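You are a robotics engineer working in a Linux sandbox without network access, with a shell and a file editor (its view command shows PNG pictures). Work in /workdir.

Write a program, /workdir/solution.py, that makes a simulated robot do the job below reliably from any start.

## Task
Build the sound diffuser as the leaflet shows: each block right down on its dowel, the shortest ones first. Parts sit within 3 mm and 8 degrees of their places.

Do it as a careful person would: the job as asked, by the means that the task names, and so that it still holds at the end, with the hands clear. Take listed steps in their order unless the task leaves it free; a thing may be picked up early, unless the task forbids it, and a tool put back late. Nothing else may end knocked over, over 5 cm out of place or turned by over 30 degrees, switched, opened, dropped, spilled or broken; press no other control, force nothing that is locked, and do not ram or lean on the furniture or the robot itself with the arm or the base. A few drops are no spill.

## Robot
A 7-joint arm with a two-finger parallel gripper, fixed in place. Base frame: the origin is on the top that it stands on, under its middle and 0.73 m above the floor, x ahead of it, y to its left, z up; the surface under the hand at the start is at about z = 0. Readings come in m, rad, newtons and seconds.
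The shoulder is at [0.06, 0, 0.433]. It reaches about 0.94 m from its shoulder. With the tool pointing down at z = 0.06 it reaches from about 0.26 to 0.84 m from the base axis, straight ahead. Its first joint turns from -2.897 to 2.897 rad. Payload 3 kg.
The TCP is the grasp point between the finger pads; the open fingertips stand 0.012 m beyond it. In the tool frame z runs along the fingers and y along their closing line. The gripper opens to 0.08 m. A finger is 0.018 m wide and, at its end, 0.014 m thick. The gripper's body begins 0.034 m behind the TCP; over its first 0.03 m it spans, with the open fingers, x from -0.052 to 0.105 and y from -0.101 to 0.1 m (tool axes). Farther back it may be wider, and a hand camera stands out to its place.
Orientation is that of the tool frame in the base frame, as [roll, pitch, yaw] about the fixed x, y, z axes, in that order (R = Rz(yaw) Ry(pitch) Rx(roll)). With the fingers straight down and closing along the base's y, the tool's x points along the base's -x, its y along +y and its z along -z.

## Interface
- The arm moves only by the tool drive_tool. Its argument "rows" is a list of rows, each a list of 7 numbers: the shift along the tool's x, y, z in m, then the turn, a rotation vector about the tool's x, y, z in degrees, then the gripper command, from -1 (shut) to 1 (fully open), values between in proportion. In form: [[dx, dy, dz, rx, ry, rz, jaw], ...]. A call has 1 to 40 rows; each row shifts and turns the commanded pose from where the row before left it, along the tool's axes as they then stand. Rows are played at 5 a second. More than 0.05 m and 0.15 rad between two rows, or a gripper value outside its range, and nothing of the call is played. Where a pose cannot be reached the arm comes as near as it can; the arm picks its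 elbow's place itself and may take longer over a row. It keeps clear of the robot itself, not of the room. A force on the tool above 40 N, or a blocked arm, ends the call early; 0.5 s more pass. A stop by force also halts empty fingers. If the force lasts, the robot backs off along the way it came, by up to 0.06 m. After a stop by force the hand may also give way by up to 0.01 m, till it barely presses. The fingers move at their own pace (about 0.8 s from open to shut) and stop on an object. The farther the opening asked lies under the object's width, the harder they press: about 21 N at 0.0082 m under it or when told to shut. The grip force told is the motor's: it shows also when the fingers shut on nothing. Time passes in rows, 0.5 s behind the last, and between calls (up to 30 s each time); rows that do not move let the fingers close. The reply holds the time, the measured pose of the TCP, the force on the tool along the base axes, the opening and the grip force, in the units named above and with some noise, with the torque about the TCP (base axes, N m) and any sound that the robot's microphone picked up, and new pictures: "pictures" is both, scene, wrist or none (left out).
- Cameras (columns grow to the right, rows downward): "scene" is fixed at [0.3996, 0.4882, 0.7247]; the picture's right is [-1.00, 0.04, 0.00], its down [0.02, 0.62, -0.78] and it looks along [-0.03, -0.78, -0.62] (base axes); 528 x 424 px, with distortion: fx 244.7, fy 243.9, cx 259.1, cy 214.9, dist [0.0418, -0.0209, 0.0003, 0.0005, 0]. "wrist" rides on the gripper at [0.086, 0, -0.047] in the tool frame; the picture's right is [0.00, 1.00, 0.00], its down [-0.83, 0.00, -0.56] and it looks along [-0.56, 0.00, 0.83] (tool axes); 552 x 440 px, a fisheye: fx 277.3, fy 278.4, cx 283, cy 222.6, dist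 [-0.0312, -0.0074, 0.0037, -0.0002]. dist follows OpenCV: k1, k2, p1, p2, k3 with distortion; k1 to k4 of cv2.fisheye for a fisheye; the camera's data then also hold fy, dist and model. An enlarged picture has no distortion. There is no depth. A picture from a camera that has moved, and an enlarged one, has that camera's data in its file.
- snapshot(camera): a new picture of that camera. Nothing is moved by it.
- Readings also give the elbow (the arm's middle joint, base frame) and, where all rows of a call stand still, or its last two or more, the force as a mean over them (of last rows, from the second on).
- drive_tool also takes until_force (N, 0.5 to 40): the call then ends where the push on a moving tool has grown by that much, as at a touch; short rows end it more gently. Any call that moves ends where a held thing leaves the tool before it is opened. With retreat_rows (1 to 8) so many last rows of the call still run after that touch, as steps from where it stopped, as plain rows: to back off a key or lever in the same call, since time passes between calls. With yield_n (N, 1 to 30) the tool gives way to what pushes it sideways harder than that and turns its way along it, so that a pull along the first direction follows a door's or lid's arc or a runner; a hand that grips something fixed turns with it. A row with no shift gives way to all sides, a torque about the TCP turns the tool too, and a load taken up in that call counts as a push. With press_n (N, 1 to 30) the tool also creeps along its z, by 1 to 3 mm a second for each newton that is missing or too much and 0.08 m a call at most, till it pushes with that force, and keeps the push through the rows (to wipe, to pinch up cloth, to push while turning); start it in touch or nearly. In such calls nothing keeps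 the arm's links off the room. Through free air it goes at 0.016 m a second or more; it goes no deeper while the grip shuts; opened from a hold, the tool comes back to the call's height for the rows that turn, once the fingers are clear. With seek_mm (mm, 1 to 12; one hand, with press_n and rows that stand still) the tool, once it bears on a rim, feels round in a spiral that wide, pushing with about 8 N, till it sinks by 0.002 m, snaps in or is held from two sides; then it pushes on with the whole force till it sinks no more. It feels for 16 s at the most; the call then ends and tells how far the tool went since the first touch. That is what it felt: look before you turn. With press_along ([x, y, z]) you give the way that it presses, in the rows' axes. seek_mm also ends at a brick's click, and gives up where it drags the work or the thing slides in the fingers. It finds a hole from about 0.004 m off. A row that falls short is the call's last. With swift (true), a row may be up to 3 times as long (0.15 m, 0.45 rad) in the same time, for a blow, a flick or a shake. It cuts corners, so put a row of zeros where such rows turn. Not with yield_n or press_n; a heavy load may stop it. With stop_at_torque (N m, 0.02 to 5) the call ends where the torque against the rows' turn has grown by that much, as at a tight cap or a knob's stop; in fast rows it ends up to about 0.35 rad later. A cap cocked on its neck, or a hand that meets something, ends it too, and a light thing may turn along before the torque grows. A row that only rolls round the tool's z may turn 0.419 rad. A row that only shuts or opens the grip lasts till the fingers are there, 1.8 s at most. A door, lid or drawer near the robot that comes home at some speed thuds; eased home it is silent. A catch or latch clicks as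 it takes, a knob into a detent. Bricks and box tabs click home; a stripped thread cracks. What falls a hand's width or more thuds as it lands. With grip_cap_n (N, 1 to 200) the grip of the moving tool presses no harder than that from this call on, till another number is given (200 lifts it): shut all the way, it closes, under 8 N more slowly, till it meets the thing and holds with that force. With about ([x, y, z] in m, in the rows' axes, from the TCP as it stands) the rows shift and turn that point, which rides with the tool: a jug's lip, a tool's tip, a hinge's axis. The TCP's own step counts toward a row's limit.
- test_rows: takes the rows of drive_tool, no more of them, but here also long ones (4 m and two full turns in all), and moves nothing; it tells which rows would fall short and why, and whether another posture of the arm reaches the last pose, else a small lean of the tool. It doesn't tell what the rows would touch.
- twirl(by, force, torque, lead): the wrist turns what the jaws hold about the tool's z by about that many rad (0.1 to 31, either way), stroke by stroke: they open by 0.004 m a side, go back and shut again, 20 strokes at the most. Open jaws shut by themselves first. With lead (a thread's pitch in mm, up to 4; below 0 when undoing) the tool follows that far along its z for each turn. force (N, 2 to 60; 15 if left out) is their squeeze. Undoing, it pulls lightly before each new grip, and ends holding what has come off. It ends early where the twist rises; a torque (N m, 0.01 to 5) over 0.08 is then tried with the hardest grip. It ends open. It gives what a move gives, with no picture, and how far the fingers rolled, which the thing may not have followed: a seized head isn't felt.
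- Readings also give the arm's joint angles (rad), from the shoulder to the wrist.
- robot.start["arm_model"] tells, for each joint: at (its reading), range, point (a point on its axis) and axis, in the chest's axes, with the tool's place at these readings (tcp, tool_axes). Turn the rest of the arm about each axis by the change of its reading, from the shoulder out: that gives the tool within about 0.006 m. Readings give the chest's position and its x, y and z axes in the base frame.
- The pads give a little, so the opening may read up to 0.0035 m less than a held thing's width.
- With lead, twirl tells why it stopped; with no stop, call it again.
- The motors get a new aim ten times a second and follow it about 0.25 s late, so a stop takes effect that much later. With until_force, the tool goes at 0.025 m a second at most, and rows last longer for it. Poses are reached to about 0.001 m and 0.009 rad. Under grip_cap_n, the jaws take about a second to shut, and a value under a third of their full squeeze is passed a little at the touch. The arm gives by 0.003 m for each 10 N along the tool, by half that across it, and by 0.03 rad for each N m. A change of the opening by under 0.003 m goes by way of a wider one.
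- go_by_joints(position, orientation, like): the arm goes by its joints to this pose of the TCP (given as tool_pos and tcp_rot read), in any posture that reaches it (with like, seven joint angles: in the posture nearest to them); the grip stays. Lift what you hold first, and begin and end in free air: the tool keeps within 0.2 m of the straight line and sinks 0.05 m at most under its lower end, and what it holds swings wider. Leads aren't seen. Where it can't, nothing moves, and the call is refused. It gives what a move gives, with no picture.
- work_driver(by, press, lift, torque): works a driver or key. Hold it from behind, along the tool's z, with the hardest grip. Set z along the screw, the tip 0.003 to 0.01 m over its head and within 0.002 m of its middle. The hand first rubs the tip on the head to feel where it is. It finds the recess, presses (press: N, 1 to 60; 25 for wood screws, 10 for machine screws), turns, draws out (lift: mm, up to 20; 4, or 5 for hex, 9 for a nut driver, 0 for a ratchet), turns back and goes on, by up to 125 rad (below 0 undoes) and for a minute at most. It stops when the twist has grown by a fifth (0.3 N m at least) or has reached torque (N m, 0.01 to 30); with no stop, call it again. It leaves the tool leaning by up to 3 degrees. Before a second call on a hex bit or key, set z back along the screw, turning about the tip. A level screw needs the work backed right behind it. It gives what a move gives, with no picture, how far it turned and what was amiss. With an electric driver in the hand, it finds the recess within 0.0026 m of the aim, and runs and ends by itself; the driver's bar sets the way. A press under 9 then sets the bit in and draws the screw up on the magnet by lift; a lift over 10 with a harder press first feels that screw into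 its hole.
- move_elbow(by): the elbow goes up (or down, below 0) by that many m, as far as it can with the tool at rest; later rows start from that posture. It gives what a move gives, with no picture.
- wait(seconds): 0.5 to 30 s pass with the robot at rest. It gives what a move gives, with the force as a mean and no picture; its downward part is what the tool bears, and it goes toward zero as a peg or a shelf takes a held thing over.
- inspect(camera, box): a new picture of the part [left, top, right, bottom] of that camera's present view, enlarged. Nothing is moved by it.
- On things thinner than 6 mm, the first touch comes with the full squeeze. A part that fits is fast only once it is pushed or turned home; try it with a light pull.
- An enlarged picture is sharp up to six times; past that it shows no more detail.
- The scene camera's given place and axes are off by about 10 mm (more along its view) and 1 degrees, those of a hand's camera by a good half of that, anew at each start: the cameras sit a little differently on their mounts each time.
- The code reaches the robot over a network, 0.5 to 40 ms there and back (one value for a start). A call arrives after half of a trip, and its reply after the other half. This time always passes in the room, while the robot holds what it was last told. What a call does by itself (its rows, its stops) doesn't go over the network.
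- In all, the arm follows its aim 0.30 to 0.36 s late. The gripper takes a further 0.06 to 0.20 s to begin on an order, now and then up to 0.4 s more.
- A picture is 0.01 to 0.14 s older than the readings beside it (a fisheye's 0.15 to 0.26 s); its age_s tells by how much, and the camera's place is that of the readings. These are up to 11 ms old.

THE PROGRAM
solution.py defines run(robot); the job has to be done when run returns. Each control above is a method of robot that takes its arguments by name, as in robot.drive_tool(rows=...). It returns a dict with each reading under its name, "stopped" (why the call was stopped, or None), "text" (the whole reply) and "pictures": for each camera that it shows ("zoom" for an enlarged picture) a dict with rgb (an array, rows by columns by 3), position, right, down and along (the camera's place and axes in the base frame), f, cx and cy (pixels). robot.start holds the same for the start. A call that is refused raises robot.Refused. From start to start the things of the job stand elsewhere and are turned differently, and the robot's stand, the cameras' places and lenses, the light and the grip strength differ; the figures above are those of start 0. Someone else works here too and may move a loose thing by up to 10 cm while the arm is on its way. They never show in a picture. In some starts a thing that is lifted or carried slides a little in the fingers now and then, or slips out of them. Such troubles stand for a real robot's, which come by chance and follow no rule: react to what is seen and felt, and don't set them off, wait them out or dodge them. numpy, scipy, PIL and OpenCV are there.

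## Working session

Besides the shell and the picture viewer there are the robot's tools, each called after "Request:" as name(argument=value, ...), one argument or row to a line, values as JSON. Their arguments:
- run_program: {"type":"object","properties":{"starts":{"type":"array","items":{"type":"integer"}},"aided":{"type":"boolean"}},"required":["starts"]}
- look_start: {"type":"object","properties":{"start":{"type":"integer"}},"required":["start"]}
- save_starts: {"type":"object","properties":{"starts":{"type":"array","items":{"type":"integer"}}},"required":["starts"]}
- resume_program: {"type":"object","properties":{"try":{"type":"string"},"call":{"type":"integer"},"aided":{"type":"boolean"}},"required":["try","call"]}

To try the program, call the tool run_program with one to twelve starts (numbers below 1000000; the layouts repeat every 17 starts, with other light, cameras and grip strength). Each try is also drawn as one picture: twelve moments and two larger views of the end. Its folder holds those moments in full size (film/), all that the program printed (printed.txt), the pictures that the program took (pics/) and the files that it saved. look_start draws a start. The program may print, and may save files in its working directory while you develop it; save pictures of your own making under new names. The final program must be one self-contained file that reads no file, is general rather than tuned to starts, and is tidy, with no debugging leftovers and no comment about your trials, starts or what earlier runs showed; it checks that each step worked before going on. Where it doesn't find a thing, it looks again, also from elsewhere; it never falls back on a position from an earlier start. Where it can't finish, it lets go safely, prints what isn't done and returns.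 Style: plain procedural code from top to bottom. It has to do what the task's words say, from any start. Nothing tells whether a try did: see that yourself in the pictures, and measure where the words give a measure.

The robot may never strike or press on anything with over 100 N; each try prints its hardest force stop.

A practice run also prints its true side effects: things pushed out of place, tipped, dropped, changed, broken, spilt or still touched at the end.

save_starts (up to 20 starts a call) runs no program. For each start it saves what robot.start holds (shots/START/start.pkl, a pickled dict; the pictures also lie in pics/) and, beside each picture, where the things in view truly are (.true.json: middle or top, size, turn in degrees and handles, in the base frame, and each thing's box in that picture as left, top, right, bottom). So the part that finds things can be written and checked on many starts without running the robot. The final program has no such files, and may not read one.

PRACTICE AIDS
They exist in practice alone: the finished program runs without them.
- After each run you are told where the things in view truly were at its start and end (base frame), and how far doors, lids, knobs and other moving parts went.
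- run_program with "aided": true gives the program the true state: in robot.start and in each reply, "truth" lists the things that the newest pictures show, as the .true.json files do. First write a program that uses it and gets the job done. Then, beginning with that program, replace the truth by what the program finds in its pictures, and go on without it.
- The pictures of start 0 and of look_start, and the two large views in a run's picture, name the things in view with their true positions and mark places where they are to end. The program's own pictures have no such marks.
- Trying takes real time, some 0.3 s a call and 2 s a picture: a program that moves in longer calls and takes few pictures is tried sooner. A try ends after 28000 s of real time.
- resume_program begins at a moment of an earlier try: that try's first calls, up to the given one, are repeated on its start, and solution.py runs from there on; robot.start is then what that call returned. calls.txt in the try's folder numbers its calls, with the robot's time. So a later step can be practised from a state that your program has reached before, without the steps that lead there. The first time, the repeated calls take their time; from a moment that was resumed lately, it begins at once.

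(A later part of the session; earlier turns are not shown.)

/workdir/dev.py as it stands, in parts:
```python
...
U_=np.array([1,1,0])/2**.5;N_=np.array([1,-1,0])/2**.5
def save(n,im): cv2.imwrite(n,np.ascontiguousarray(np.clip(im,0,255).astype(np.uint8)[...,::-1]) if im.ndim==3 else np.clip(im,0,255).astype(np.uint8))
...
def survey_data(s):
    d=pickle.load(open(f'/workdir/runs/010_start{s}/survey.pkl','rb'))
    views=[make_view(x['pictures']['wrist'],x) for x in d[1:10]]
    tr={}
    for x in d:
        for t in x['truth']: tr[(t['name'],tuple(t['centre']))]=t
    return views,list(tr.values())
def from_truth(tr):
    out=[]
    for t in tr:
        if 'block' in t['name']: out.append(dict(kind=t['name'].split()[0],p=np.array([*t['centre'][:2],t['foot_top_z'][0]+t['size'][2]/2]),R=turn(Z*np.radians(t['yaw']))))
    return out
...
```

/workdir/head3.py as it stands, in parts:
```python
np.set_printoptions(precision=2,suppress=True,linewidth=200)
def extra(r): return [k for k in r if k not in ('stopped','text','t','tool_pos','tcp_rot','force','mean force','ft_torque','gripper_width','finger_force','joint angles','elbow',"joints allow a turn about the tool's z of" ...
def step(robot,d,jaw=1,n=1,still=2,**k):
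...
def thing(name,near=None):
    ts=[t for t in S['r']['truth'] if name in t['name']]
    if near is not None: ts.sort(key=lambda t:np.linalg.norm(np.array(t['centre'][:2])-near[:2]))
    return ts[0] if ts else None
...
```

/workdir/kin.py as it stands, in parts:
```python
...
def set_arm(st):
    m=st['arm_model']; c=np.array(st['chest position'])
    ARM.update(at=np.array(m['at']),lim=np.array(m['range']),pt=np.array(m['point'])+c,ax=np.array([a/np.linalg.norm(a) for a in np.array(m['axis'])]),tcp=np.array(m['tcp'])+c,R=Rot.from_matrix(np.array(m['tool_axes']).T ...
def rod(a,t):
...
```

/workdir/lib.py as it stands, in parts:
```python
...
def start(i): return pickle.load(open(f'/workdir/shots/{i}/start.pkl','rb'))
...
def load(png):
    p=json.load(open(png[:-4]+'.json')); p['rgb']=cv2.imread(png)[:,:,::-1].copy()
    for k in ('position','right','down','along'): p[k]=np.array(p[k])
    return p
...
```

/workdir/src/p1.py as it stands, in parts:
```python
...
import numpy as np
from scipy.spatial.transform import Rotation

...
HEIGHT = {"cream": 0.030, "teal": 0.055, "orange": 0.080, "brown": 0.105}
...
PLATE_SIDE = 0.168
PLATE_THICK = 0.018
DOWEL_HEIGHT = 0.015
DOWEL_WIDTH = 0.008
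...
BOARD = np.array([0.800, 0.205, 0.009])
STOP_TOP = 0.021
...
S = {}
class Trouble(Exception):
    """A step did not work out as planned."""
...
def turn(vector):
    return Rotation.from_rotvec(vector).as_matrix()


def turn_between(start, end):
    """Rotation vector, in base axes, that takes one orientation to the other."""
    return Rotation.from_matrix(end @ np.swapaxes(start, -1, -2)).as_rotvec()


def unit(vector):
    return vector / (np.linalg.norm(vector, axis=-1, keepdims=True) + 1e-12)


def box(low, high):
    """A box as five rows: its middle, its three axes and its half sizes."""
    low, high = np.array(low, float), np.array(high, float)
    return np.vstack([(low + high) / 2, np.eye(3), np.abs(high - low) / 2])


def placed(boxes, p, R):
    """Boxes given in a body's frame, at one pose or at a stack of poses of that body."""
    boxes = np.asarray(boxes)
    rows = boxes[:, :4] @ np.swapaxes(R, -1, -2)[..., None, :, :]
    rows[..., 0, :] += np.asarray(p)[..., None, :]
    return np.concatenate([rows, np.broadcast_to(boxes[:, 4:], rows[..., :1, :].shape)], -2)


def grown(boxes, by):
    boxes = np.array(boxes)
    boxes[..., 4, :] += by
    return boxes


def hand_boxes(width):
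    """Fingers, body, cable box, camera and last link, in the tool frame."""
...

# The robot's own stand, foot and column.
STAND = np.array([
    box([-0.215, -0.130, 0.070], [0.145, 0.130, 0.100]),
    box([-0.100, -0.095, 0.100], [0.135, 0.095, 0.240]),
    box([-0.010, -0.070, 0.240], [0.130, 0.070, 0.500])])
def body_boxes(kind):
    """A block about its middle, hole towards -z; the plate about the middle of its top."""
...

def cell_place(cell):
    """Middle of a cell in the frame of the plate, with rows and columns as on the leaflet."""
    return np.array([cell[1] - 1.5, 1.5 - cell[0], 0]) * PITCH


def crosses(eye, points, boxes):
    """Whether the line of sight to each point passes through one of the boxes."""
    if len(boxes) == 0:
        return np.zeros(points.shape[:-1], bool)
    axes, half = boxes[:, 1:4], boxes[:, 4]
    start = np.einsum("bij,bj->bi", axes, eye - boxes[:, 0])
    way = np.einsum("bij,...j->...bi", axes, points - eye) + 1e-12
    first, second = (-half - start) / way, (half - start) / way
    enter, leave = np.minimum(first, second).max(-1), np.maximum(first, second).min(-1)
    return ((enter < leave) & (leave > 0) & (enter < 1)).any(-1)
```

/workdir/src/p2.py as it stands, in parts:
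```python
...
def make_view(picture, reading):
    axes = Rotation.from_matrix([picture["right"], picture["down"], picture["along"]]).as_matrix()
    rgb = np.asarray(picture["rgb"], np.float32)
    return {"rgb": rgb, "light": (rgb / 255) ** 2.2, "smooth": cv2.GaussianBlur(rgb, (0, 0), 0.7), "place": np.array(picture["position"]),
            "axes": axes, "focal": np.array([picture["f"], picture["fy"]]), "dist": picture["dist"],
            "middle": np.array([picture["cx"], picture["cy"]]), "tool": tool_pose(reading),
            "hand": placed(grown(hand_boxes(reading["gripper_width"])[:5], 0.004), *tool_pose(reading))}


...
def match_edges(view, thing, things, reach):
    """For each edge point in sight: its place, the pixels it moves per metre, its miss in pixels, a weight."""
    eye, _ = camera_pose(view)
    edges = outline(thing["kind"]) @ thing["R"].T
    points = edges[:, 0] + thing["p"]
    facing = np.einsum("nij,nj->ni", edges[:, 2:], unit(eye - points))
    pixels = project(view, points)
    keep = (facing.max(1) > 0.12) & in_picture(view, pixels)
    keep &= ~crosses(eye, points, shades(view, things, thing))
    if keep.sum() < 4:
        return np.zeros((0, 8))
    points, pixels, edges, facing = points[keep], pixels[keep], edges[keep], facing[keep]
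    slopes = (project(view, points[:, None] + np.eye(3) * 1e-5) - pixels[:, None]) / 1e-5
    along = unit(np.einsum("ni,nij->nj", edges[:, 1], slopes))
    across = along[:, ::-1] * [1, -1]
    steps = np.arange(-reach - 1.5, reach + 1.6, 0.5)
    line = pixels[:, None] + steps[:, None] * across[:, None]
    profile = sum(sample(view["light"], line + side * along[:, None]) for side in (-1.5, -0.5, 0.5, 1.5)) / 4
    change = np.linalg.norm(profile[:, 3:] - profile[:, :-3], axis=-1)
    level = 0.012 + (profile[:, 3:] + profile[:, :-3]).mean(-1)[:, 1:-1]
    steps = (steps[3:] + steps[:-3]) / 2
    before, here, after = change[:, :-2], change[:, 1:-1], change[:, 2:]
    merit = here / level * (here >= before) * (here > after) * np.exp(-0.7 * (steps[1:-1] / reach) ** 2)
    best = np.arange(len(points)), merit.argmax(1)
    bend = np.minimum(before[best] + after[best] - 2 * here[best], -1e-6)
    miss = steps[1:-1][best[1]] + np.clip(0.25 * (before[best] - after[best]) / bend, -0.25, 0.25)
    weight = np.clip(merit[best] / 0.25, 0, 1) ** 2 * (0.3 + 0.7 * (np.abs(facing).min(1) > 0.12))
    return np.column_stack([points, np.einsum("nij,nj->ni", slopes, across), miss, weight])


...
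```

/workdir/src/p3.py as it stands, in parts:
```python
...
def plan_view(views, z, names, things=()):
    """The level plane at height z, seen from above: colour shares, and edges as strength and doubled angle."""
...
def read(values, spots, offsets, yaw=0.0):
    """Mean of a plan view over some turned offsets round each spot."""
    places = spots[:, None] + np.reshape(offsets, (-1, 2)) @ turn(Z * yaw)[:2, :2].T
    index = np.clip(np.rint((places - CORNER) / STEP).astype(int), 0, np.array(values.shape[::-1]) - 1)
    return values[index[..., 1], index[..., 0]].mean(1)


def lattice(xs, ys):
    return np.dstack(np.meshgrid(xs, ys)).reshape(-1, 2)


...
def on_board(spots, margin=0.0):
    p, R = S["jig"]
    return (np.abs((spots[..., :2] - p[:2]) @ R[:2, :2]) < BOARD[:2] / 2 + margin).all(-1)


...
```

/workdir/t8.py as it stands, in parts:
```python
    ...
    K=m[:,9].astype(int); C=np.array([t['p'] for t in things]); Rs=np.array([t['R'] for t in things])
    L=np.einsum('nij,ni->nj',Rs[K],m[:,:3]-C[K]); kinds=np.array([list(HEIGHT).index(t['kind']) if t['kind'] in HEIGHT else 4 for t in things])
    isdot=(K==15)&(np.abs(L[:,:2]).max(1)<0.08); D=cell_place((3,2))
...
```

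```bash
cd /workdir && cat > src/p4.py <<'E'


# ---------------------------------------------------------------- the arm's kinematics and its clearance

def learn_arm(start):
    model, chest = start["arm_model"], np.array(start["chest position"])
    S["arm"] = {"at": np.array(model["at"]), "range": np.array(model["range"]),
                "points": np.array(model["point"]) + chest, "axes": unit(np.array(model["axis"])),
                "p": np.array(model["tcp"]) + chest, "R": Rotation.from_matrix(model["tool_axes"]).as_matrix().T}
    S["pivot"] = S["arm"]["points"][0] * [1, 1, 0]


def forward(q):
    """For rows of joint angles: the tool's place and axes, and each joint's point and axis."""
    arm = S["arm"]
    R, shift, points, axes = np.tile(np.eye(3), (len(q), 1, 1)), np.zeros((len(q), 3)), [], []
    for point, axis, angle in zip(arm["points"], arm["axes"], (q - arm["at"]).T[..., None, None]):
        points.append(R @ point + shift)
        axes.append(R @ axis)
        cross = np.cross(np.eye(3), axis)
        R = R @ (np.eye(3) + np.sin(angle) * cross + (1 - np.cos(angle)) * (cross @ cross))
        shift = points[-1] - R @ point
    return R @ arm["p"] + shift, R @ arm["R"], np.stack(points, 1), np.stack(axes, 1)


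def inverse(p, R, seeds, rounds=40):
    """Joint angles near the seeds for rows of tool poses, kept off the joints' ends, and which rows were reached."""
    low, high = S["arm"]["range"].T + [[0.03], [-0.03]]
    q, reached = np.clip(seeds, low, high), np.zeros(len(seeds), bool)
    for _ in range(rounds):
        rest = np.flatnonzero(~reached)
        if len(rest) == 0:
            break
        place, axes, points, spins = forward(q[rest])
        miss = np.hstack([p[rest] - place, 0.3 * turn_between(axes, R[rest])])
        reached[rest] = np.linalg.norm(miss, axis=1) < 2e-4
        slopes = np.concatenate([np.cross(spins, place[:, None] - points), 0.3 * spins], 2)
        for _ in range(2):
            step = (slopes @ np.linalg.solve(slopes.swapaxes(1, 2) @ slopes + 2e-4 * np.eye(6), miss[..., None]))[..., 0]
            slopes[((q[rest] <= low) & (step < 0)) | ((q[rest] >= high) & (step > 0))] = 0
        q[rest] = np.clip(q[rest] + step / np.maximum(np.abs(step).max(1, keepdims=True) / 0.4, 1), low, high)
    return q, reached


def bearing(p):
    return np.arctan2(p[..., 1], p[..., 0] - S["pivot"][0])


def distance_out(p):
    return np.linalg.norm((p - S["pivot"])[..., :2], axis=-1)


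def plain_posture(p, R):
    """Rough joint angles for rows of tool poses, with the elbow up and the whole arm in one upright plane."""
    q = np.tile([0, -0.1, 0, 2.7, 0, 0.6, 0], (len(p), 1))
    q[:, 0] = bearing(p)
    middle = S["arm"]["range"][6].mean()
    q[:, 6] = (q[:, 0] - np.arctan2(-R[:, 0, 1], R[:, 1, 1]) - middle + np.pi) % (2 * np.pi) - np.pi + middle
    return q


def gaps(first, second):
    """For pairs of boxes, the widest gap along any axis that could part them; below zero where they overlap."""
    a, b = first[:, 4], second[:, 4]
    apart = np.einsum("nij,nj->ni", first[:, 1:4], second[:, 0] - first[:, 0])
    cosine = first[:, 1:4] @ second[:, 1:4].swapaxes(1, 2)
    size = np.abs(cosine)
    by_first = np.abs(apart) - a - np.einsum("nij,nj->ni", size, b)
    by_second = np.abs(np.einsum("nij,ni->nj", cosine, apart)) - b - np.einsum("nij,ni->nj", size, a)
    i, k = [1, 2, 0], [2, 0, 1]
    by_edges = (np.abs(apart[:, k, None] * cosine[:, i] - apart[:, i, None] * cosine[:, k])
                - a[:, i, None] * size[:, k] - a[:, k, None] * size[:, i]
                - b[:, None, i] * size[:, :, k] - b[:, None, k] * size[:, :, i]) / np.sqrt(np.maximum(1 - size ** 2, 1e-3))
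    return np.maximum(np.maximum(by_first, by_second).max(1), by_edges.max((1, 2)))


def point_gaps(points, boxes):
    """Distance from each point to each box."""
    local = points @ boxes[:, 1:4].reshape(-1, 3).T - np.einsum("bij,bj->bi", boxes[:, 1:4], boxes[:, 0]).ravel()
    beyond = np.maximum(np.abs(local) - boxes[:, 4].ravel(), 0).reshape(*points.shape[:-1], -1, 3)
    return np.sqrt(np.einsum("...i,...i", beyond, beyond))


def clearance(parts, p, R, obstacles, enough=0.03):
    """For rows of poses of a body made of boxes, its least gap to the obstacles."""
    moving = placed(parts, p, R)
    pose, part, other = np.nonzero(
        point_gaps(moving[:, :, 0], obstacles) < (np.linalg.norm(parts[:, 4], axis=1) + enough)[:, None])
    least = np.full(len(p), enough)
    np.minimum.at(least, pose, gaps(moving[pose, part], obstacles[other]))
    return least


def arm_clearance(q, obstacles):
    """For rows of joint angles, the least gap of the elbow, forearm and wrist, taken as balls."""
    _, _, points, axes = forward(q)
    elbow, wrist, flange, side = points[:, 3], points[:, 4], points[:, 6], axes[:, 5]
    balls = [elbow + (wrist - elbow) * share for share in (0, 0.3, 0.55, 0.8, 1)] + [flange]
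    balls += [wrist + (elbow - wrist) * share + side * 0.075 * sign for share in (0, 0.2) for sign in (1, -1)]
    spaces = point_gaps(np.stack(balls, 1), obstacles) - 0.06
    own = (obstacles[:, None, 0] == STAND[1:, 0]).all(-1).any(-1)
    return np.minimum(spaces[:, :, ~own].min((1, 2)), spaces[:, 3:6, own].min((1, 2), initial=1))


def room():
    """The desk, the robot's stand and, as far as they are known, the jig and the wall behind the leaflet."""
    boxes = [STAND, box([-2, -2, -0.2], [2, 2, 0])[None]]
    if "jig" in S:
        inner, outer = PLATE_SIDE / 2 + 0.001, PLATE_SIDE / 2 + 0.012
        stops = [box(np.multiply(signs, low), np.multiply(signs, [outer, outer, STOP_TOP]))
                 for signs in ([1, 1, 1], [1, -1, 1], [-1, 1, 1], [-1, -1, 1])
                 for low in ([inner, 0.05, 0], [0.05, inner, 0])]
        boxes.append(placed([box(BOARD * [-0.5, -0.5, 0], BOARD * [0.5, 0.5, 1]), *stops], *S["jig"]))
    if "wall" in S:
        boxes.append(S["wall"])
    return np.concatenate(boxes)


def bulk(thing):
    """A thing as an obstacle: the plate with its dowels, the leaflet with the prop behind it."""
    parts = body_boxes(thing["kind"])
    if thing["kind"] == "plate":
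        reach = np.array([DOWEL_WIDTH / 2, DOWEL_WIDTH / 2, 0])
        parts = [*parts, *(box(cell_place(cell) - reach, cell_place(cell) + reach + Z * DOWEL_HEIGHT)
                           for cell in S["pattern"] if cell not in S["built"])]
    if thing["kind"] == "leaflet":
        parts = grown(parts, [0, 0, 0.06])
        parts[:, 0, 2] -= 0.06
    return placed(parts, thing["p"], thing["R"])


def obstacles(*skip):
    return np.concatenate([room(), *(bulk(thing) for thing in S["things"] if not any(thing is s for s in skip))])


def load_boxes():
    """The hand and what it holds, in the tool frame."""
    parts = hand_boxes(S["reading"]["gripper_width"])
    held = S["held"]
    return np.concatenate([parts, placed(body_boxes(held["kind"]), *held["in hand"])]) if held else parts


# ---------------------------------------------------------------- routes through free air

JOINT_REACH = np.array([0.35, 0.35, 0.25, 0.35, 0.15, 0.2, 0.1])


def leaning(bearings, leans, spins):
    """Tool axes that point down and lean back towards the robot; with no spin, the camera is on the robot's side."""
    angles = np.stack(np.broadcast_arrays(bearings, np.pi + leans, spins), -1)
    return Rotation.from_euler("ZYZ", angles).as_matrix()


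def around(bearings, radii, heights):
    return S["pivot"] + np.stack(np.broadcast_arrays(radii * np.cos(bearings), radii * np.sin(bearings), heights), -1)


def posture_clearance(q, world):
    """Least gap of arm, hand and load; none where the plate would be carried aslant."""
    p, R, _, _ = forward(q)
    least = np.minimum(clearance(load_boxes(), p, R, world), arm_clearance(q, world))
    if S["held"] and S["held"]["kind"] == "plate":
        least[(R @ S["held"]["in hand"][1])[:, 2, 2] < np.cos(0.12)] = -1
    return least


def stepping_stones(ends, count):
    """Random postures over the ground between two given ones, some of them close to either."""
    random = S["random"].uniform
    p, R, _, _ = forward(ends)
    which = np.arange(count) % 2
    turns = random(bearing(p).min() - 0.25, bearing(p).max() + 0.25, count)
    places = around(turns, random(0.19, distance_out(p).max() + 0.06, count),
                    p[:, 2].min() + random(0, 1, count) ** 1.5 * (max(p[:, 2].max(), 0.28) + 0.05 - p[:, 2].min()))
    spins = random(ends[:, 6].min() - 0.8, ends[:, 6].max() + 0.8, count)
    axes = leaning(turns, random(0, 0.55, count), spins)
    axes[::3] = turn(np.outer(turns - bearing(p)[which] - spins + ends[which, 6], Z))[::3] @ R[which[::3]]
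    seeds = plain_posture(places, axes)
    near = np.arange(count) % 5 == 0
    places[near] = (p[which] + random([-0.05, -0.05, 0], [0.05, 0.05, 0.12], (count, 3)))[near]
    axes[near] = (turn(random(-1, 1, (count, 3)) * [0.15, 0.15, 0.6]) @ R[which])[near]
    seeds[near] = ends[which[near]]
    q, reached = inverse(places, axes, seeds, 25)
    return q[reached]


def route(start, goal, margin=0.012):
    """Postures that lead from one to the other in straight joint moves, clear of everything and low with a load."""
    world = obstacles(S["held"])
    nodes = np.array([start, goal])
    room_at = posture_clearance(nodes, world)

    def is_free(a, b):
        count = 3 + int(np.abs(nodes[a] - nodes[b]) @ JOINT_REACH / 0.012)
        need = min(margin, room_at[a] - 0.002, room_at[b] - 0.002)
        line = np.linspace(nodes[a], nodes[b], count)
        sag = forward(line)[0][:, 2]
        if sag.min() < min(sag[0], sag[-1]) - 0.04:
            return False
        return all(posture_clearance(part, world).min() >= need for part in (line[1::3], line))

    if is_free(0, 1) and not (S["held"] and np.abs(start - goal) @ JOINT_REACH > 0.4):
        return [goal]
    for count in (500, 1200, 2500):
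        stones = stepping_stones(nodes[:2], count)
        spaces = posture_clearance(stones, world)
        nodes, room_at = np.vstack([nodes[:2], stones[spaces > margin]]), np.r_[room_at[:2], spaces[spaces > margin]]
        length = cdist(nodes * JOINT_REACH, nodes * JOINT_REACH)
        height = forward(nodes)[0][:, 2]
        toll = 1 + (6 * (height - height[:2].min()).clip(0) if S["held"] else 0) + 0.004 / room_at.clip(0.005)
        cost = (length + 3 * length ** 2 + 0.02) * (toll + toll[:, None])
        near = length <= np.sort(length)[:, min(40, len(nodes) - 1), None]
        cost[~(near | near.T)] = 0
        tried = set()
        for _ in range(250):
            before = dijkstra(csr_matrix(cost), indices=1, return_predecessors=True)[1]
            path = [0]
            while before[path[-1]] >= 0:
                path.append(before[path[-1]])
            if len(path) == 1:
                break
            for a, b in zip(path, path[1:]):
                if (a, b) not in tried and not is_free(a, b):
                    cost[a, b] = cost[b, a] = 0
                tried.add((a, b))
            if all(cost[a, b] for a, b in zip(path, path[1:])):
                kept = [0]
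                for here, after in zip(path[1:], path[2:]):
                    if not is_free(kept[-1], after):
                        kept.append(here)
                return [*nodes[kept[1:]], goal]
    return None
E
sed -i 's/^from scipy.spatial.transform import Rotation/from scipy.sparse import csr_matrix\nfrom scipy.sparse.csgraph import dijkstra\nfrom scipy.spatial.distance import cdist\nfrom scipy.spatial.transform import Rotation/' src/p1.py
cat > t14.py <<'E'
PARTS=['p1','p2','p3','p4']; exec(open('dev.py').read())
d=pickle.load(open('runs/010_start1/survey.pkl','rb')); learn_arm(d[0])
q=np.array([x['joint angles'] for x in d[1:10]]); p,R,_,_=forward(q)
print((p-np.array([x['tool_pos'] for x in d[1:10]]))*1000)
az=np.radians([-115,-60,-50]); P=around(az,0.24,0.28); Rr=leaning(az,np.radians(20),np.radians([0,50,-50]))
print(np.degrees(turn_between(Rr,R[[0,2,4]]))); print(plain_posture(P,Rr)); print(inverse(P,Rr,plain_posture(P,Rr)))
rng=np.random.default_rng(0); n=2000
a=placed(box([-.02,-.03,-.05],[.02,.03,.05])[None],rng.uniform(-.1,.1,(n,3)),Rotation.random(n).as_matrix())[:,0]
b=placed(box([-.01,-.06,-.02],[.01,.06,.02])[None],rng.uniform(-.02,.02,(n,3)),Rotation.random(n).as_matrix())[:,0]
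g=gaps(a,b); L=np.stack(np.meshgrid(*[np.linspace(-1,1,21)]*3),-1).reshape(-1,3)
t=np.array([point_gaps(a[i,0]+(L*a[i,4])@a[i,1:4],b[i:i+1]).min() for i in range(300)])
print((g[:300]-t).max(),np.percentile((g[:300]-t)[t>0],[0,10,50]),((t==0)&(g[:300]>0)).sum(),((t>0.002)&(g[:300]<0)).sum())
E
python t14.py
```

```text
[[ 0.41 -0.05  0.13]
 [ 0.21  0.23 -0.17]
 [-0.    0.72 -0.21]
 [-0.15  0.21 -0.27]
 [ 0.04 -0.36  0.36]
 [ 0.3  -0.06 -0.01]
 [ 0.98  0.07  0.62]
 [-0.01 -0.31 -0.12]
 [-0.17  0.25 -0.23]]
[[-0.16  0.11  0.29]
 [ 0.12  0.08 -0.03]
 [ 0.17 -0.06  0.02]]
[[-2.01 -0.1   0.    2.7   0.    0.6   0.  ]
 [-1.05 -0.1   0.    2.7   0.    0.6   0.84]
 [-0.87 -0.1   0.    2.7   0.    0.6  -0.84]]
(array([[-2.01, -0.5 ,  0.  ,  2.96,  0.  ,  1.03,  0.  ],
       [-1.05, -0.5 , -0.  ,  2.96,  0.  ,  1.03,  0.87],
       [-0.87, -0.5 ,  0.  ,  2.96,  0.  ,  1.03, -0.87]]), array([ True,  True,  True]))
9.71445146547012e-17 [-0.01 -0.   -0.  ] 0 0
```

```bash
cd /workdir && cat > src/p5.py <<'E'


# ---------------------------------------------------------------- choosing grips

# Starts for the search of a posture: plain, elbow swung to either side, and wrist turned to either side.
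POSTURE_SHIFTS = np.array([[0, 0, 0, 0, 0, 0, 0]] + [
    np.multiply(shift, [sign, 1, sign, 1, sign, 1, sign]) for sign in (1, -1)
    for shift in ([-0.6, 0, 0.7, 0, 0, 0, 0], [0.6, 0.7, 0, 0.2, 1.2, 0, -0.5], [-1.0, 0.6, 1.2, 0.2, -1.2, 0, 1.0])])


def strokes(p, R, rise, world):
    """For rows of tool poses: the best posture to go straight down to each from so far above, and its cost."""
    each = len(POSTURE_SHIFTS)
    seeds = (plain_posture(p, R)[:, None] + POSTURE_SHIFTS).reshape(-1, 7)
    p, R, rise = (np.repeat(part, each, 0) for part in (p, R, np.broadcast_to(rise, len(p))))
    top, good = inverse(p + np.outer(rise, Z), R, seeds)
    q, cost = top.copy(), np.zeros(len(top))
    for share in (1, 0.67, 0.33, 0):
        rows = np.flatnonzero(good)
        if len(rows):
            lower, reached = inverse(p[rows] + np.outer(rise[rows] * share, Z), R[rows], q[rows], 12)
            good[rows] = reached & (np.abs(lower - q[rows]).max(1) < 0.5) & (arm_clearance(lower, world) > 0.008)
            q[rows] = lower
        slack = np.minimum(q - S["arm"]["range"][:, 0], S["arm"]["range"][:, 1] - q)
        cost = np.maximum(cost, np.abs(q[:, 2]) + np.abs(q[:, 4]) + 8 * (0.15 - slack).clip(0).sum(1))
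    cost = np.where(good, cost, np.inf).reshape(-1, each)
    return top.reshape(-1, each, 7)[np.arange(len(cost)), cost.argmin(1)], cost.min(1)


def is_upright(block):
    return block["R"][2, 2] > 0.9


def grips(block):
    """Ways to take a block from above: tool place, tool axes, the width held, and how awkward each is."""
    axes, half = block["R"].T, body_boxes(block["kind"])[0, 4]
    rising = np.abs(axes[:, 2]).argmax()
    up = axes[rising] * np.sign(axes[rising, 2])
    lines = [(axes[index], SIDE, 0) for index in (0, 1) if index != rising]
    if rising == 2:
        lines += [(unit(axes[0] + sign * axes[1]), SIDE * 2 ** 0.5, 3) for sign in (1, -1)]
    rows = []
    for line, width, awkward in lines:
        for closing in (line, -line):
            level = np.cross(closing, -up)
            shifts = [0] if width > SIDE else [0, -0.006, 0.006] if rising == 2 else np.array([0, -0.5, 0.5]) * half[2]
            for lean in np.radians([0, 10, -10, 20, -20, 30, -30, 40, 45, 50, 60, 65]):
                R = np.column_stack([level, closing, -up]) @ turn(Y * lean)
                tips = 0.012 * np.cos(lean) + 0.009 * abs(np.sin(lean))
                for deep in (0.019, 0.0125) if rising == 2 else (0.024, 0.017):
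                    for shift in shifts:
                        p = block["p"] + up * (half[rising] - deep + tips) + level * shift
                        rows.append((p, R, width, awkward + 2.5 * lean ** 2 + 0.8 * (deep < 0.018) + 0.7 * (shift != 0)))
    return [np.array(column) for column in zip(*rows)]


def stroke_clearance(parts, p, R, world, heights=(0, 0.008, 0.02, 0.035, 0.05)):
    return np.min([clearance(parts, p + Z * height, R, world, 0.012) for height in heights], 0)


def tool_for(in_hand, p, R):
    """The tool pose that brings a held thing to a given pose."""
    axes = R @ np.swapaxes(in_hand[1], -1, -2)
    return p - (axes @ in_hand[0][..., None])[..., 0], axes


def pose_in_hand(thing, p, R):
    back = np.swapaxes(R, -1, -2)
    return (back @ (thing["p"] - p)[..., None])[..., 0], back @ thing["R"]


def rise_for(parts, p, R, world, least=0.05):
    """How far a body has to go straight up from a pose to be in the open, and its least gap on the way."""
    heights = np.arange(least, 0.135, 0.01)
    spaces = clearance(parts, p + np.outer(heights, Z), np.tile(R, (len(heights), 1, 1)), world, 0.018)
    best = (spaces - heights * 0.02).argmax()
    return heights[best], spaces[:best + 1].min()


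def plan_picks(block, goals):
    """Feasible grips on a block after which it can be set down in one of the goal poses, each with its cost."""
    world = obstacles()
    p, R, width, cost = grips(block)
    opening, space = np.zeros(len(p)), np.full(len(p), -1.0)
    for held in np.unique(width):
        for spare in (0.007, 0.012, 0.020):
            rows = np.flatnonzero(width == held)
            found = stroke_clearance(hand_boxes(held + spare), p[rows], R[rows], world)
            better = found > space[rows]
            opening[rows[better]], space[rows[better]] = held + spare, found[better]
    cost += 500 * (0.007 - space).clip(0)
    rows = np.flatnonzero(space > 0.002)
    others, in_hand = obstacles(block), pose_in_hand(block, p[rows], R[rows])
    landing = np.full(len(rows), -1.0)
    for goal in goals:
        there = tool_for(in_hand, *goal)
        for held in np.unique(width[rows]):
            found = clearance(hand_boxes(held + 0.006), *there, others, 0.006)
            landing = np.where(width[rows] == held, np.maximum(landing, found), landing)
    cost[rows] += 300 * (0.006 - landing)
    rows = rows[landing > 0.0015]
    rows = rows[np.argsort(cost[rows])[:60]]
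    if len(rows) == 0:
        return []
    rise = np.zeros(len(rows))
    for index, row in enumerate(rows):
        load = placed(body_boxes(block["kind"]), *pose_in_hand(block, p[row], R[row]))
        rise[index], least = rise_for(np.concatenate([hand_boxes(opening[row]), load]), p[row], R[row], others)
        cost[row] += np.inf if least < 0.001 else 0
    q, strain = strokes(p[rows], R[rows], rise, world)
    return [{"block": block, "in hand": pose_in_hand(block, p[row], R[row]), "width": width[row], "opening": opening[row],
             "rise": rise[index], "q": q[index], "cost": cost[row] + strain[index], "space": space[row]}
            for index, row in enumerate(rows) if np.isfinite(cost[row] + strain[index])]
E
cat > t15.py <<'E'
PARTS=['p1','p2','p3','p4','p5']; exec(open('dev.py').read())
import json,glob
G=pickle.load(open('fit1.pkl','rb')); S.update(G[8][0]); leaflet=G[8][2]
def world_for(s):
    d=pickle.load(open(f'runs/010_start{s}/survey.pkl','rb')); learn_arm(d[0]); S['reading']=d[0]
    _,tr=survey_data(s); T=from_truth(tr)
    plate=dict(kind='plate',p=U_*0.46+N_*0.03+Z*0.018,R=turn(Z*np.radians(-135)))
    S.update(things=T+[plate,leaflet],built={},held=None,random=np.random.default_rng(0),wall=placed(box([-2,0.454,0],[2,1,2])[None],np.zeros(3),np.column_stack([-U_,N_,Z])))
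    return T,plate
def desc(pl):
    p,R=tool_for(pl['in hand'],pl['block']['p'],pl['block']['R'])
    return 'xy %s head %4.0f lean %3.0f w %.0f/%.0f space %.1f rise %.2f cost %.2f off %s q %s'%(np.round(pl['block']['p'][:2],2),np.degrees(np.arctan2(R[0,1],-R[1,1])),np.degrees(np.arcsin(R[2,0])),pl['width']*1e3,pl['opening']*1e3,pl['space']*1e3,pl['rise'],pl['cost'],np.round((pl['block']['p']-p)[:2]*1e3),np.round(pl['q'],1))
if __name__=='__main__':
  for s in map(int,sys.argv[1:]):
    T,plate=world_for(s); print('start',s)
    for kind in HEIGHT:
        for cell in [c for c in S['pattern'] if S['pattern'][c]==kind]:
            t0=time.time(); P=plate['p']+plate['R']@cell_place(cell)+Z*HEIGHT[kind]/2
            goals=[(P,plate['R']@turn(Z*k*np.pi/2)) for k in range(4)]
            plans=[pl for b in T if b['kind']==kind and 'done' not in b for pl in plan_picks(b,goals)]
            if not plans: print(kind,'none'); continue
            pl=min(plans,key=lambda x:x['cost']); print(kind,desc(pl),'%.1fs'%(time.time()-t0))
            pl['block'].update(p=P,R=plate['R'],done=1); S['built'][cell]=kind
E
python t15.py 8
```

```text
start 8
cream xy [0.32 0.08] head  -42 lean   0 w 38/58 space 7.9 rise 0.05 cost 2.62 off [0. 0.] q [ 0.3  0.4  0.   3.   0.  -0.3 -2.1] 8.5s
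cream xy [0.27 0.02] head  134 lean  10 w 38/58 space 8.7 rise 0.05 cost 3.97 off [0. 0.] q [ 0.5  0.4 -0.1  2.9  1.7  0.2 -0.6] 1.6s
cream xy [ 0.22 -0.03] head   -3 lean   0 w 54/74 space 8.5 rise 0.06 cost 6.97 off [0. 0.] q [-1.   0.4  0.4  2.9 -2.4  0.2 -1.3] 0.6s
teal xy [0.43 0.  ] head  113 lean   0 w 38/58 space 9.8 rise 0.07 cost 0.00 off [0. 0.] q [0.  0.3 0.  2.8 0.  0.1 1.2] 3.6s
teal xy [0.37 0.03] head -139 lean   0 w 38/58 space 10.0 rise 0.08 cost 0.50 off [0. 0.] q [ 0.1  0.2  0.   2.9  0.   0.  -0.6] 3.3s
teal xy [ 0.34 -0.02] head   21 lean -10 w 38/58 space 10.0 rise 0.05 cost 0.79 off [0. 0.] q [-0.   0.3 -0.1  2.9 -0.5  0.1 -3.2] 2.7s
teal xy [ 0.27 -0.08] head  137 lean  20 w 38/58 space 10.0 rise 0.05 cost 1.47 off [0. 0.] q [-0.3  0.2  0.   3.   0.5  0.3 -0.1] 1.1s
orange xy [-0.1  -0.35] head  132 lean   0 w 38/58 space 8.3 rise 0.05 cost 0.80 off [0. 0.] q [-2.   0.3  0.   2.7  0.   0.1 -1.2] 5.0s
orange xy [-0.05 -0.3 ] head  138 lean   0 w 38/58 space 7.3 rise 0.05 cost 1.21 off [0. 0.] q [-1.9  0.2  0.   2.9  0.   0.  -1.2] 4.1s
orange xy [ 0.   -0.25] head  130 lean  10 w 38/58 space 6.5 rise 0.05 cost 2.17 off [0. 0.] q [-1.8  0.1 -0.1  3.  -0.9  0.2 -0.2] 1.8s
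orange xy [-0.05 -0.4 ] head  133 lean   0 w 38/45 space 2.0 rise 0.06 cost 2.50 off [0. 0.] q [-1.8  0.3  0.   2.7  0.   0.2 -1. ] 1.0s
brown xy [-0.   -0.44] head   43 lean   0 w 38/58 space 10.0 rise 0.05 cost 0.00 off [0. 0.] q [-1.7  0.3  0.   2.6  0.   0.3  0.7] 6.1s
brown xy [ 0.05 -0.39] head  133 lean   0 w 38/58 space 10.0 rise 0.05 cost 0.00 off [0. 0.] q [-1.6  0.2  0.   2.7  0.   0.2 -0.8] 2.8s
brown xy [-0.   -0.34] head   46 lean   0 w 38/58 space 10.0 rise 0.05 cost 0.00 off [0. 0.] q [-1.7  0.1  0.   2.9  0.   0.1  0.6] 1.9s
brown xy [ 0.05 -0.29] head -137 lean -10 w 38/58 space 10.0 rise 0.05 cost 0.95 off [0. 0.] q [-1.5  0.1 -0.   2.9  0.5  0.3 -2.8] 1.0s
```

```bash
cd /workdir && df -h . | tail -1 && python - <<'E'
s=open('src/p5.py').read()
a=s.index('def strokes'); b=s.index('def is_upright')
s=s[:a]+'''def tracks(p, R, world):
    """For rows of tool paths, each a few poses: the best posture to begin each in, and its cost."""
    each = len(POSTURE_SHIFTS)
    seeds = (plain_posture(p[:, 0], R[:, 0])[:, None] + POSTURE_SHIFTS).reshape(-1, 7)
    p, R = np.repeat(p, each, 0), np.repeat(R, each, 0)
    first, good = inverse(p[:, 0], R[:, 0], seeds)
    q, cost = first.copy(), np.zeros(len(first))
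    for index in range(p.shape[1]):
        rows = np.flatnonzero(good)
        if len(rows):
            after, reached = inverse(p[rows, index], R[rows, index], q[rows], 12)
            good[rows] = reached & (np.abs(after - q[rows]).max(1) < 0.6) & (arm_clearance(after, world) > 0.008)
            q[rows] = after
        slack = np.minimum(q - S["arm"]["range"][:, 0], S["arm"]["range"][:, 1] - q)
        cost = np.maximum(cost, np.abs(q[:, 2]) + np.abs(q[:, 4]) + 8 * (0.15 - slack).clip(0).sum(1))
    cost = np.where(good, cost, np.inf).reshape(-1, each)
    return first.reshape(-1, each, 7)[np.arange(len(cost)), cost.argmin(1)], cost.min(1)


def strokes(p, R, rise, world):
    """The same for paths straight down to each tool pose from so far above it."""
    heights = np.outer(rise, np.linspace(1, 0, 4))
    return tracks(p[:, None] + heights[..., None] * Z, np.repeat(R[:, None], 4, 1), world)


'''+s[b:]
s=s.replace(', "space": space[row]}','}')
s+='''

def plan_landing(goals):
    """Of some poses for the held thing, the easiest to lower it into: its number, the height to start from, a posture."""
    held, parts = S["held"], load_boxes()
    world, now = obstacles(held), np.array(S["reading"]["joint angles"])
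    p, R = tool_for(held["in hand"], *(np.array(column) for column in zip(*goals)))
    space = clearance(hand_boxes(held["width"] + 0.005), p, R, world, 0.008)
    rise = np.array([rise_for(parts, *pose, world, 0.02)[0] for pose in zip(p, R)])
    q, cost = strokes(p, R, rise, world)
    cost += 300 * (0.008 - space) + np.abs(q - now) @ JOINT_REACH + np.where(space > -0.002, 0, np.inf)
    return [(index, rise[index], q[index]) for index in np.argsort(cost) if np.isfinite(cost[index])]


def plan_view_pose(target, towards, distance, side=None):
    """Postures, best first, with the camera on a given side of a point and looking at it."""
    random, count = S["random"], 240
    towards, now = unit(np.array(towards, float)), np.array(S["reading"]["joint angles"])
    back = unit(towards + random.normal(0, 1, (count, 3)) * np.linspace(0.02, 0.3, count)[:, None])
    across = unit(np.cross(random.normal(0, 1, (count, 3)), back))
    sight = np.stack([np.cross(across, -back), across, -back], -1)
    R = sight @ turn(np.outer(random.uniform(0.2, 0.65, count), Y))
    p = target + back * distance * random.uniform(0.95, 1.15, (count, 1)) - R @ CAMERA_IN_HAND
    q, reached = inverse(p, R, plain_posture(p, R), 25)
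    cost = 6 * np.linalg.norm(back - towards, axis=1) + np.abs(q - now) @ JOINT_REACH + np.abs(q[:, 2]) + np.abs(q[:, 4])
    if side is not None:
        cost -= 2 * R[:, :, 0] @ side
    good = reached & (posture_clearance(q, obstacles(S["held"])) > 0.02) & (p[:, 2] > S["lowest look"])
    return q[good][np.argsort(cost[good])]


# ---------------------------------------------------------------- choosing where to work

def free_spots(views):
    """Places on the bare desk, and how far each is from anything that is not bare desk."""
    plan = plan_view(views, 0, ["pale", "dark"])
    bare = cv2.blur(plan["pale"] + plan["dark"], (5, 5)) > 0.55
    spread = cv2.distanceTransform(np.uint8(bare & ~on_board(GRID)), cv2.DIST_L2, 5)[::5, ::5] * STEP
    return np.insert(GRID[::5, ::5][spread > 0.04], 2, 0, 1), spread[spread > 0.04]


def elbow_room(spots, *skip):
    """Level distance from each spot to the nearest thing that stands higher than the jig."""
    world = obstacles(*skip)
    world = world[world[:, 0, 2] + (np.abs(world[:, 1:4, 2]) * world[:, 4]).sum(1) > STOP_TOP + 0.002]
    return np.min([point_gaps(spots * [1, 1, 0] + Z * z, world).min(1) for z in (0.02, 0.085)], 0)


def building_site(plate):
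    """A place on the desk with room for the plate and for the hand all round it, near the first blocks."""
    spots, spread = S["desk"]
    first = min(loose_blocks(), key=lambda block: HEIGHT[block["kind"]])
    cost = (np.linalg.norm(spots - first["p"], axis=1) + 10 * (0.14 - spread).clip(0)
            + 3 * (0.2 - elbow_room(spots, plate)).clip(0) + 3 * (np.abs(distance_out(spots) - 0.45) - 0.05).clip(0))
    cost[spread < 0.105] = np.inf
    if not np.isfinite(cost.min(initial=np.inf)):
        raise Trouble("there is no free place to build on")
    return spots[cost.argmin()] + Z * PLATE_THICK


def parking_spot(block):
    """A place on the desk where a block can be set down and taken again from any side."""
    spots, spread = S["desk"]
    cost = (0.5 * np.linalg.norm(spots - block["p"], axis=1) + 5 * (0.08 - spread).clip(0)
            + 8 * (0.14 - elbow_room(spots, block)).clip(0) + 3 * (np.abs(distance_out(spots) - 0.43) - 0.08).clip(0))
    return spots[cost.argmin()]


def plan_plate_exit(plate):
    """A grip on two dowels, and a way out for the plate: up over the stops, aside from under the stand, up again.

    Returns the posture to begin in and the tool's poses from above the dowels on."""
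    world, everything = obstacles(plate), obstacles()
    low, high = np.r_[plate["p"][:2], STOP_TOP + 0.007 + PLATE_THICK], STAND[0, 0, 2] + 0.035 + PLATE_THICK
    low[2] = max(low[2], plate["p"][2] + 0.012)
    slab = body_boxes("plate")
    slab[0, [0, 4], 2] += DOWEL_HEIGHT / 2
    moves = np.array([(*shift, spin) for shift in lattice(*[np.arange(-0.09, 0.091, 0.005)] * 2)
                      for spin in np.radians(np.arange(-45, 46, 7.5))])
    stages = [(0, low[2]), (0.34, low[2]), (0.67, low[2]), (1, low[2]), *((1, z) for z in np.linspace(low[2], high, 5)[1:])]
    level = turn(Z * np.arctan2(plate["R"][1, 0], plate["R"][0, 0]))

    def poses(moves, share, z):
        return np.insert(low[:2] + moves[:, :2] * share, 2, z, 1), turn(np.outer(moves[:, 2] * share, Z)) @ level

    space = np.full(len(moves), 0.015)
    tall = world[world[:, 0, 2] > STOP_TOP]
    for stage in stages[:0:-1]:
        space = np.minimum(space, clearance(slab, *poses(moves, *stage), tall, 0.015))
        moves, space = moves[space > 0.002], space[space > 0.002]
        if len(moves) == 0:
            raise Trouble("the plate has no way out")
    cost = -400 * space + 5 * np.linalg.norm(moves[:, :2], axis=1) + 0.3 * np.abs(moves[:, 2])
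    order = np.argsort(cost)[:24]
    path = [poses(moves[order], *stage) for stage in stages]
    options = []
    for heading in np.radians([45, 135, 225, 315]):
        for lean in np.radians([0, 10, -10, 20, -20, 28]):
            R = plate["R"] @ leaning(heading, lean, 0)
            p = plate["p"] + plate["R"][:, 2] * (0.012 * np.cos(lean) + 0.009 * abs(np.sin(lean)) + 0.002)
            if stroke_clearance(hand_boxes(0.078), p[None], R[None], world)[0] > 0.005:
                tool = [tool_for(pose_in_hand(plate, p, R), *pose) for pose in path]
                least = np.min([clearance(hand_boxes(0.065), *pose, world, 0.012) for pose in tool], 0)
                for row in np.flatnonzero(least > 0.005):
                    options.append(([p + Z * 0.07, p, *(pose[0][row] for pose in tool)], [R, R, *(pose[1][row] for pose in tool)],
                                    cost[order[row]] - 300 * least[row] + 2 * lean ** 2))
    if not options:
        raise Trouble("the plate's dowels cannot be gripped")
    p, R, cost = (np.array(column) for column in zip(*options))
    q, strain = tracks(p, R, everything)
    best = (cost + strain).argmin()
    if not np.isfinite(strain[best]):
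        raise Trouble("the plate is out of reach")
    return q[best], list(zip(p[best], R[best]))
'''
open('src/p5.py','w').write(s)
s=open('src/p1.py').read()
s=s.replace('''# The robot's own stand''','''CAMERA_IN_HAND = np.array([0.086, 0, -0.047])

# The robot's own stand''')
s=s.replace('''def cell_place(cell):''','''def loose_blocks():
    return [thing for thing in S["things"] if thing["kind"] in HEIGHT and "cell" not in thing]


def cell_place(cell):''')
open('src/p1.py','w').write(s)
E
cat > t16.py <<'E'
exec(open('t15.py').read().split("if __name__")[0])
for s in (8,):
    T,plate=world_for(s); plate.update(p=np.array([0.159,-0.185,0.027])); views,_=survey_data(s); S['mount']=G[s][0]['mount']; S['grey']=G[s][0]['grey']
    t0=time.time(); S['desk']=free_spots(views); site=building_site(plate); print('site',site@U_,site@N_,distance_out(site),time.time()-t0)
    t0=time.time(); q,path=plan_plate_exit(plate); print(q,time.time()-t0)
    for p,R in path: print('%.3f %.3f %.3f head %.0f lean %.0f'%(p@U_,p@N_,p[2],np.degrees(np.arctan2(R[0,1],-R[1,1])),np.degrees(np.arcsin(R[2,0]))))
    plate['in hand']=pose_in_hand(plate,*path[1]); plate['width']=0.064; S['held']=plate; S['reading']['gripper_width']=0.064
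    print([round(float(clearance(load_boxes(),p[None],R[None],obstacles(plate))[0]*1000),1) for p,R in path])
    for p,R in path: q=inverse(p[None],R[None],q[None])[0][0]
    S['reading']['joint angles']=q; print(q)
    L=plan_landing([(site,plate['R']@turn(Z*k*np.pi/2)) for k in range(4)]); print(L)
    for l in L[:2]:
        t0=time.time(); r=route(q,l[2]); print(time.time()-t0)
        if r: 
            for x in r: p,R=forward(x[None])[:2]; print(x,'%.3f %.3f %.3f'%(p[0]@U_,p[0]@N_,p[0,2]))
    S['held']=None; plate['p']=site
    for b in (T[2],T[-1]): k=parking_spot(b); print('park',k@U_,k@N_,distance_out(k))
    im=np.zeros(GRID.shape[:2]); sp,w=S['desk']; ix=np.rint((sp[:,:2]-CORNER)/STEP).astype(int); im[ix[:,1],ix[:,0]]=w*1600; im=cv2.dilate(im,np.ones((5,5)))
    pl=plan_view(views,0,['pale','dark','wood']); save('v/a.png',np.hstack([np.dstack([im]*3),np.dstack([pl['wood'],pl['pale'],pl['dark']])*255])[::-1])
E
python t16.py
```

```text
/dev/vda        252G  1.7G   80G   3% /
site 0.4454772721475249 0.021213203435596392 0.40340060733717303 2.2457401752471924
[-1.1   0.2   0.07  3.    0.61  0.29 -3.21] 1.535167932510376
-0.018 0.243 0.113 head -90 lean -20
-0.018 0.243 0.043 head -90 lean -20
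-0.018 0.243 0.062 head -90 lean -20
-0.030 0.253 0.062 head -98 lean -20
-0.042 0.262 0.062 head -105 lean -20
-0.054 0.272 0.062 head -112 lean -20
-0.054 0.272 0.085 head -112 lean -20
-0.054 0.272 0.108 head -112 lean -20
-0.054 0.272 0.131 head -112 lean -20
-0.054 0.272 0.154 head -112 lean -20
[-0.0, -0.0, 7.0, 7.0, 7.0, 7.0, 11.8, 11.8, 11.8, 12.1]
[-1.11  0.03 -0.1   2.97  0.56  0.47 -2.93]
[(np.int64(1), np.float64(0.02), array([ 0.71,  0.6 ,  0.09,  2.41,  0.48,  0.42, -2.82])), (np.int64(2), np.float64(0.02), array([ 0.95,  0.6 , -0.07,  2.4 , -0.43,  0.44, -3.42])), (np.int64(3), np.float64(0.02), array([ 1.34,  0.73, -0.22,  2.62,  0.5 , -0.37,  0.7 ])), (np.int64(0), np.float64(0.02), array([ 0.46,  0.73,  0.11,  2.62, -0.54, -0.44, -0.51]))]
5.2104620933532715
[-1.13 -0.02 -0.14  2.99  0.12  0.48 -3.08] -0.067 0.257 0.161
[-0.86 -0.51  0.47  3.01  0.62  0.94 -2.73] 0.154 0.266 0.258
[ 0.32  0.17 -0.    2.82  0.    0.52 -3.16] 0.293 0.167 0.137
[ 0.62  0.48  0.07  2.46  0.42  0.61 -2.94] 0.424 0.052 0.094
[ 0.71  0.6   0.09  2.41  0.48  0.42 -2.82] 0.445 0.021 0.054
1.3744158744812012
[-1.16 -0.24 -0.2   2.95  0.15  0.84 -2.92] -0.064 0.254 0.219
[-0.7  -0.62 -0.03  2.99  0.1   1.1  -2.87] 0.073 0.266 0.296
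[ 0.03 -0.09  0.07  2.81 -0.27  0.74 -3.49] 0.269 0.255 0.218
[ 0.95  0.6  -0.07  2.4  -0.43  0.44 -3.42] 0.445 0.021 0.054
park 0.4879036790187178 0.21920310216782968 0.47904702274411437
park -0.3676955262170047 0.056568542494923796 0.4105752671557311
```

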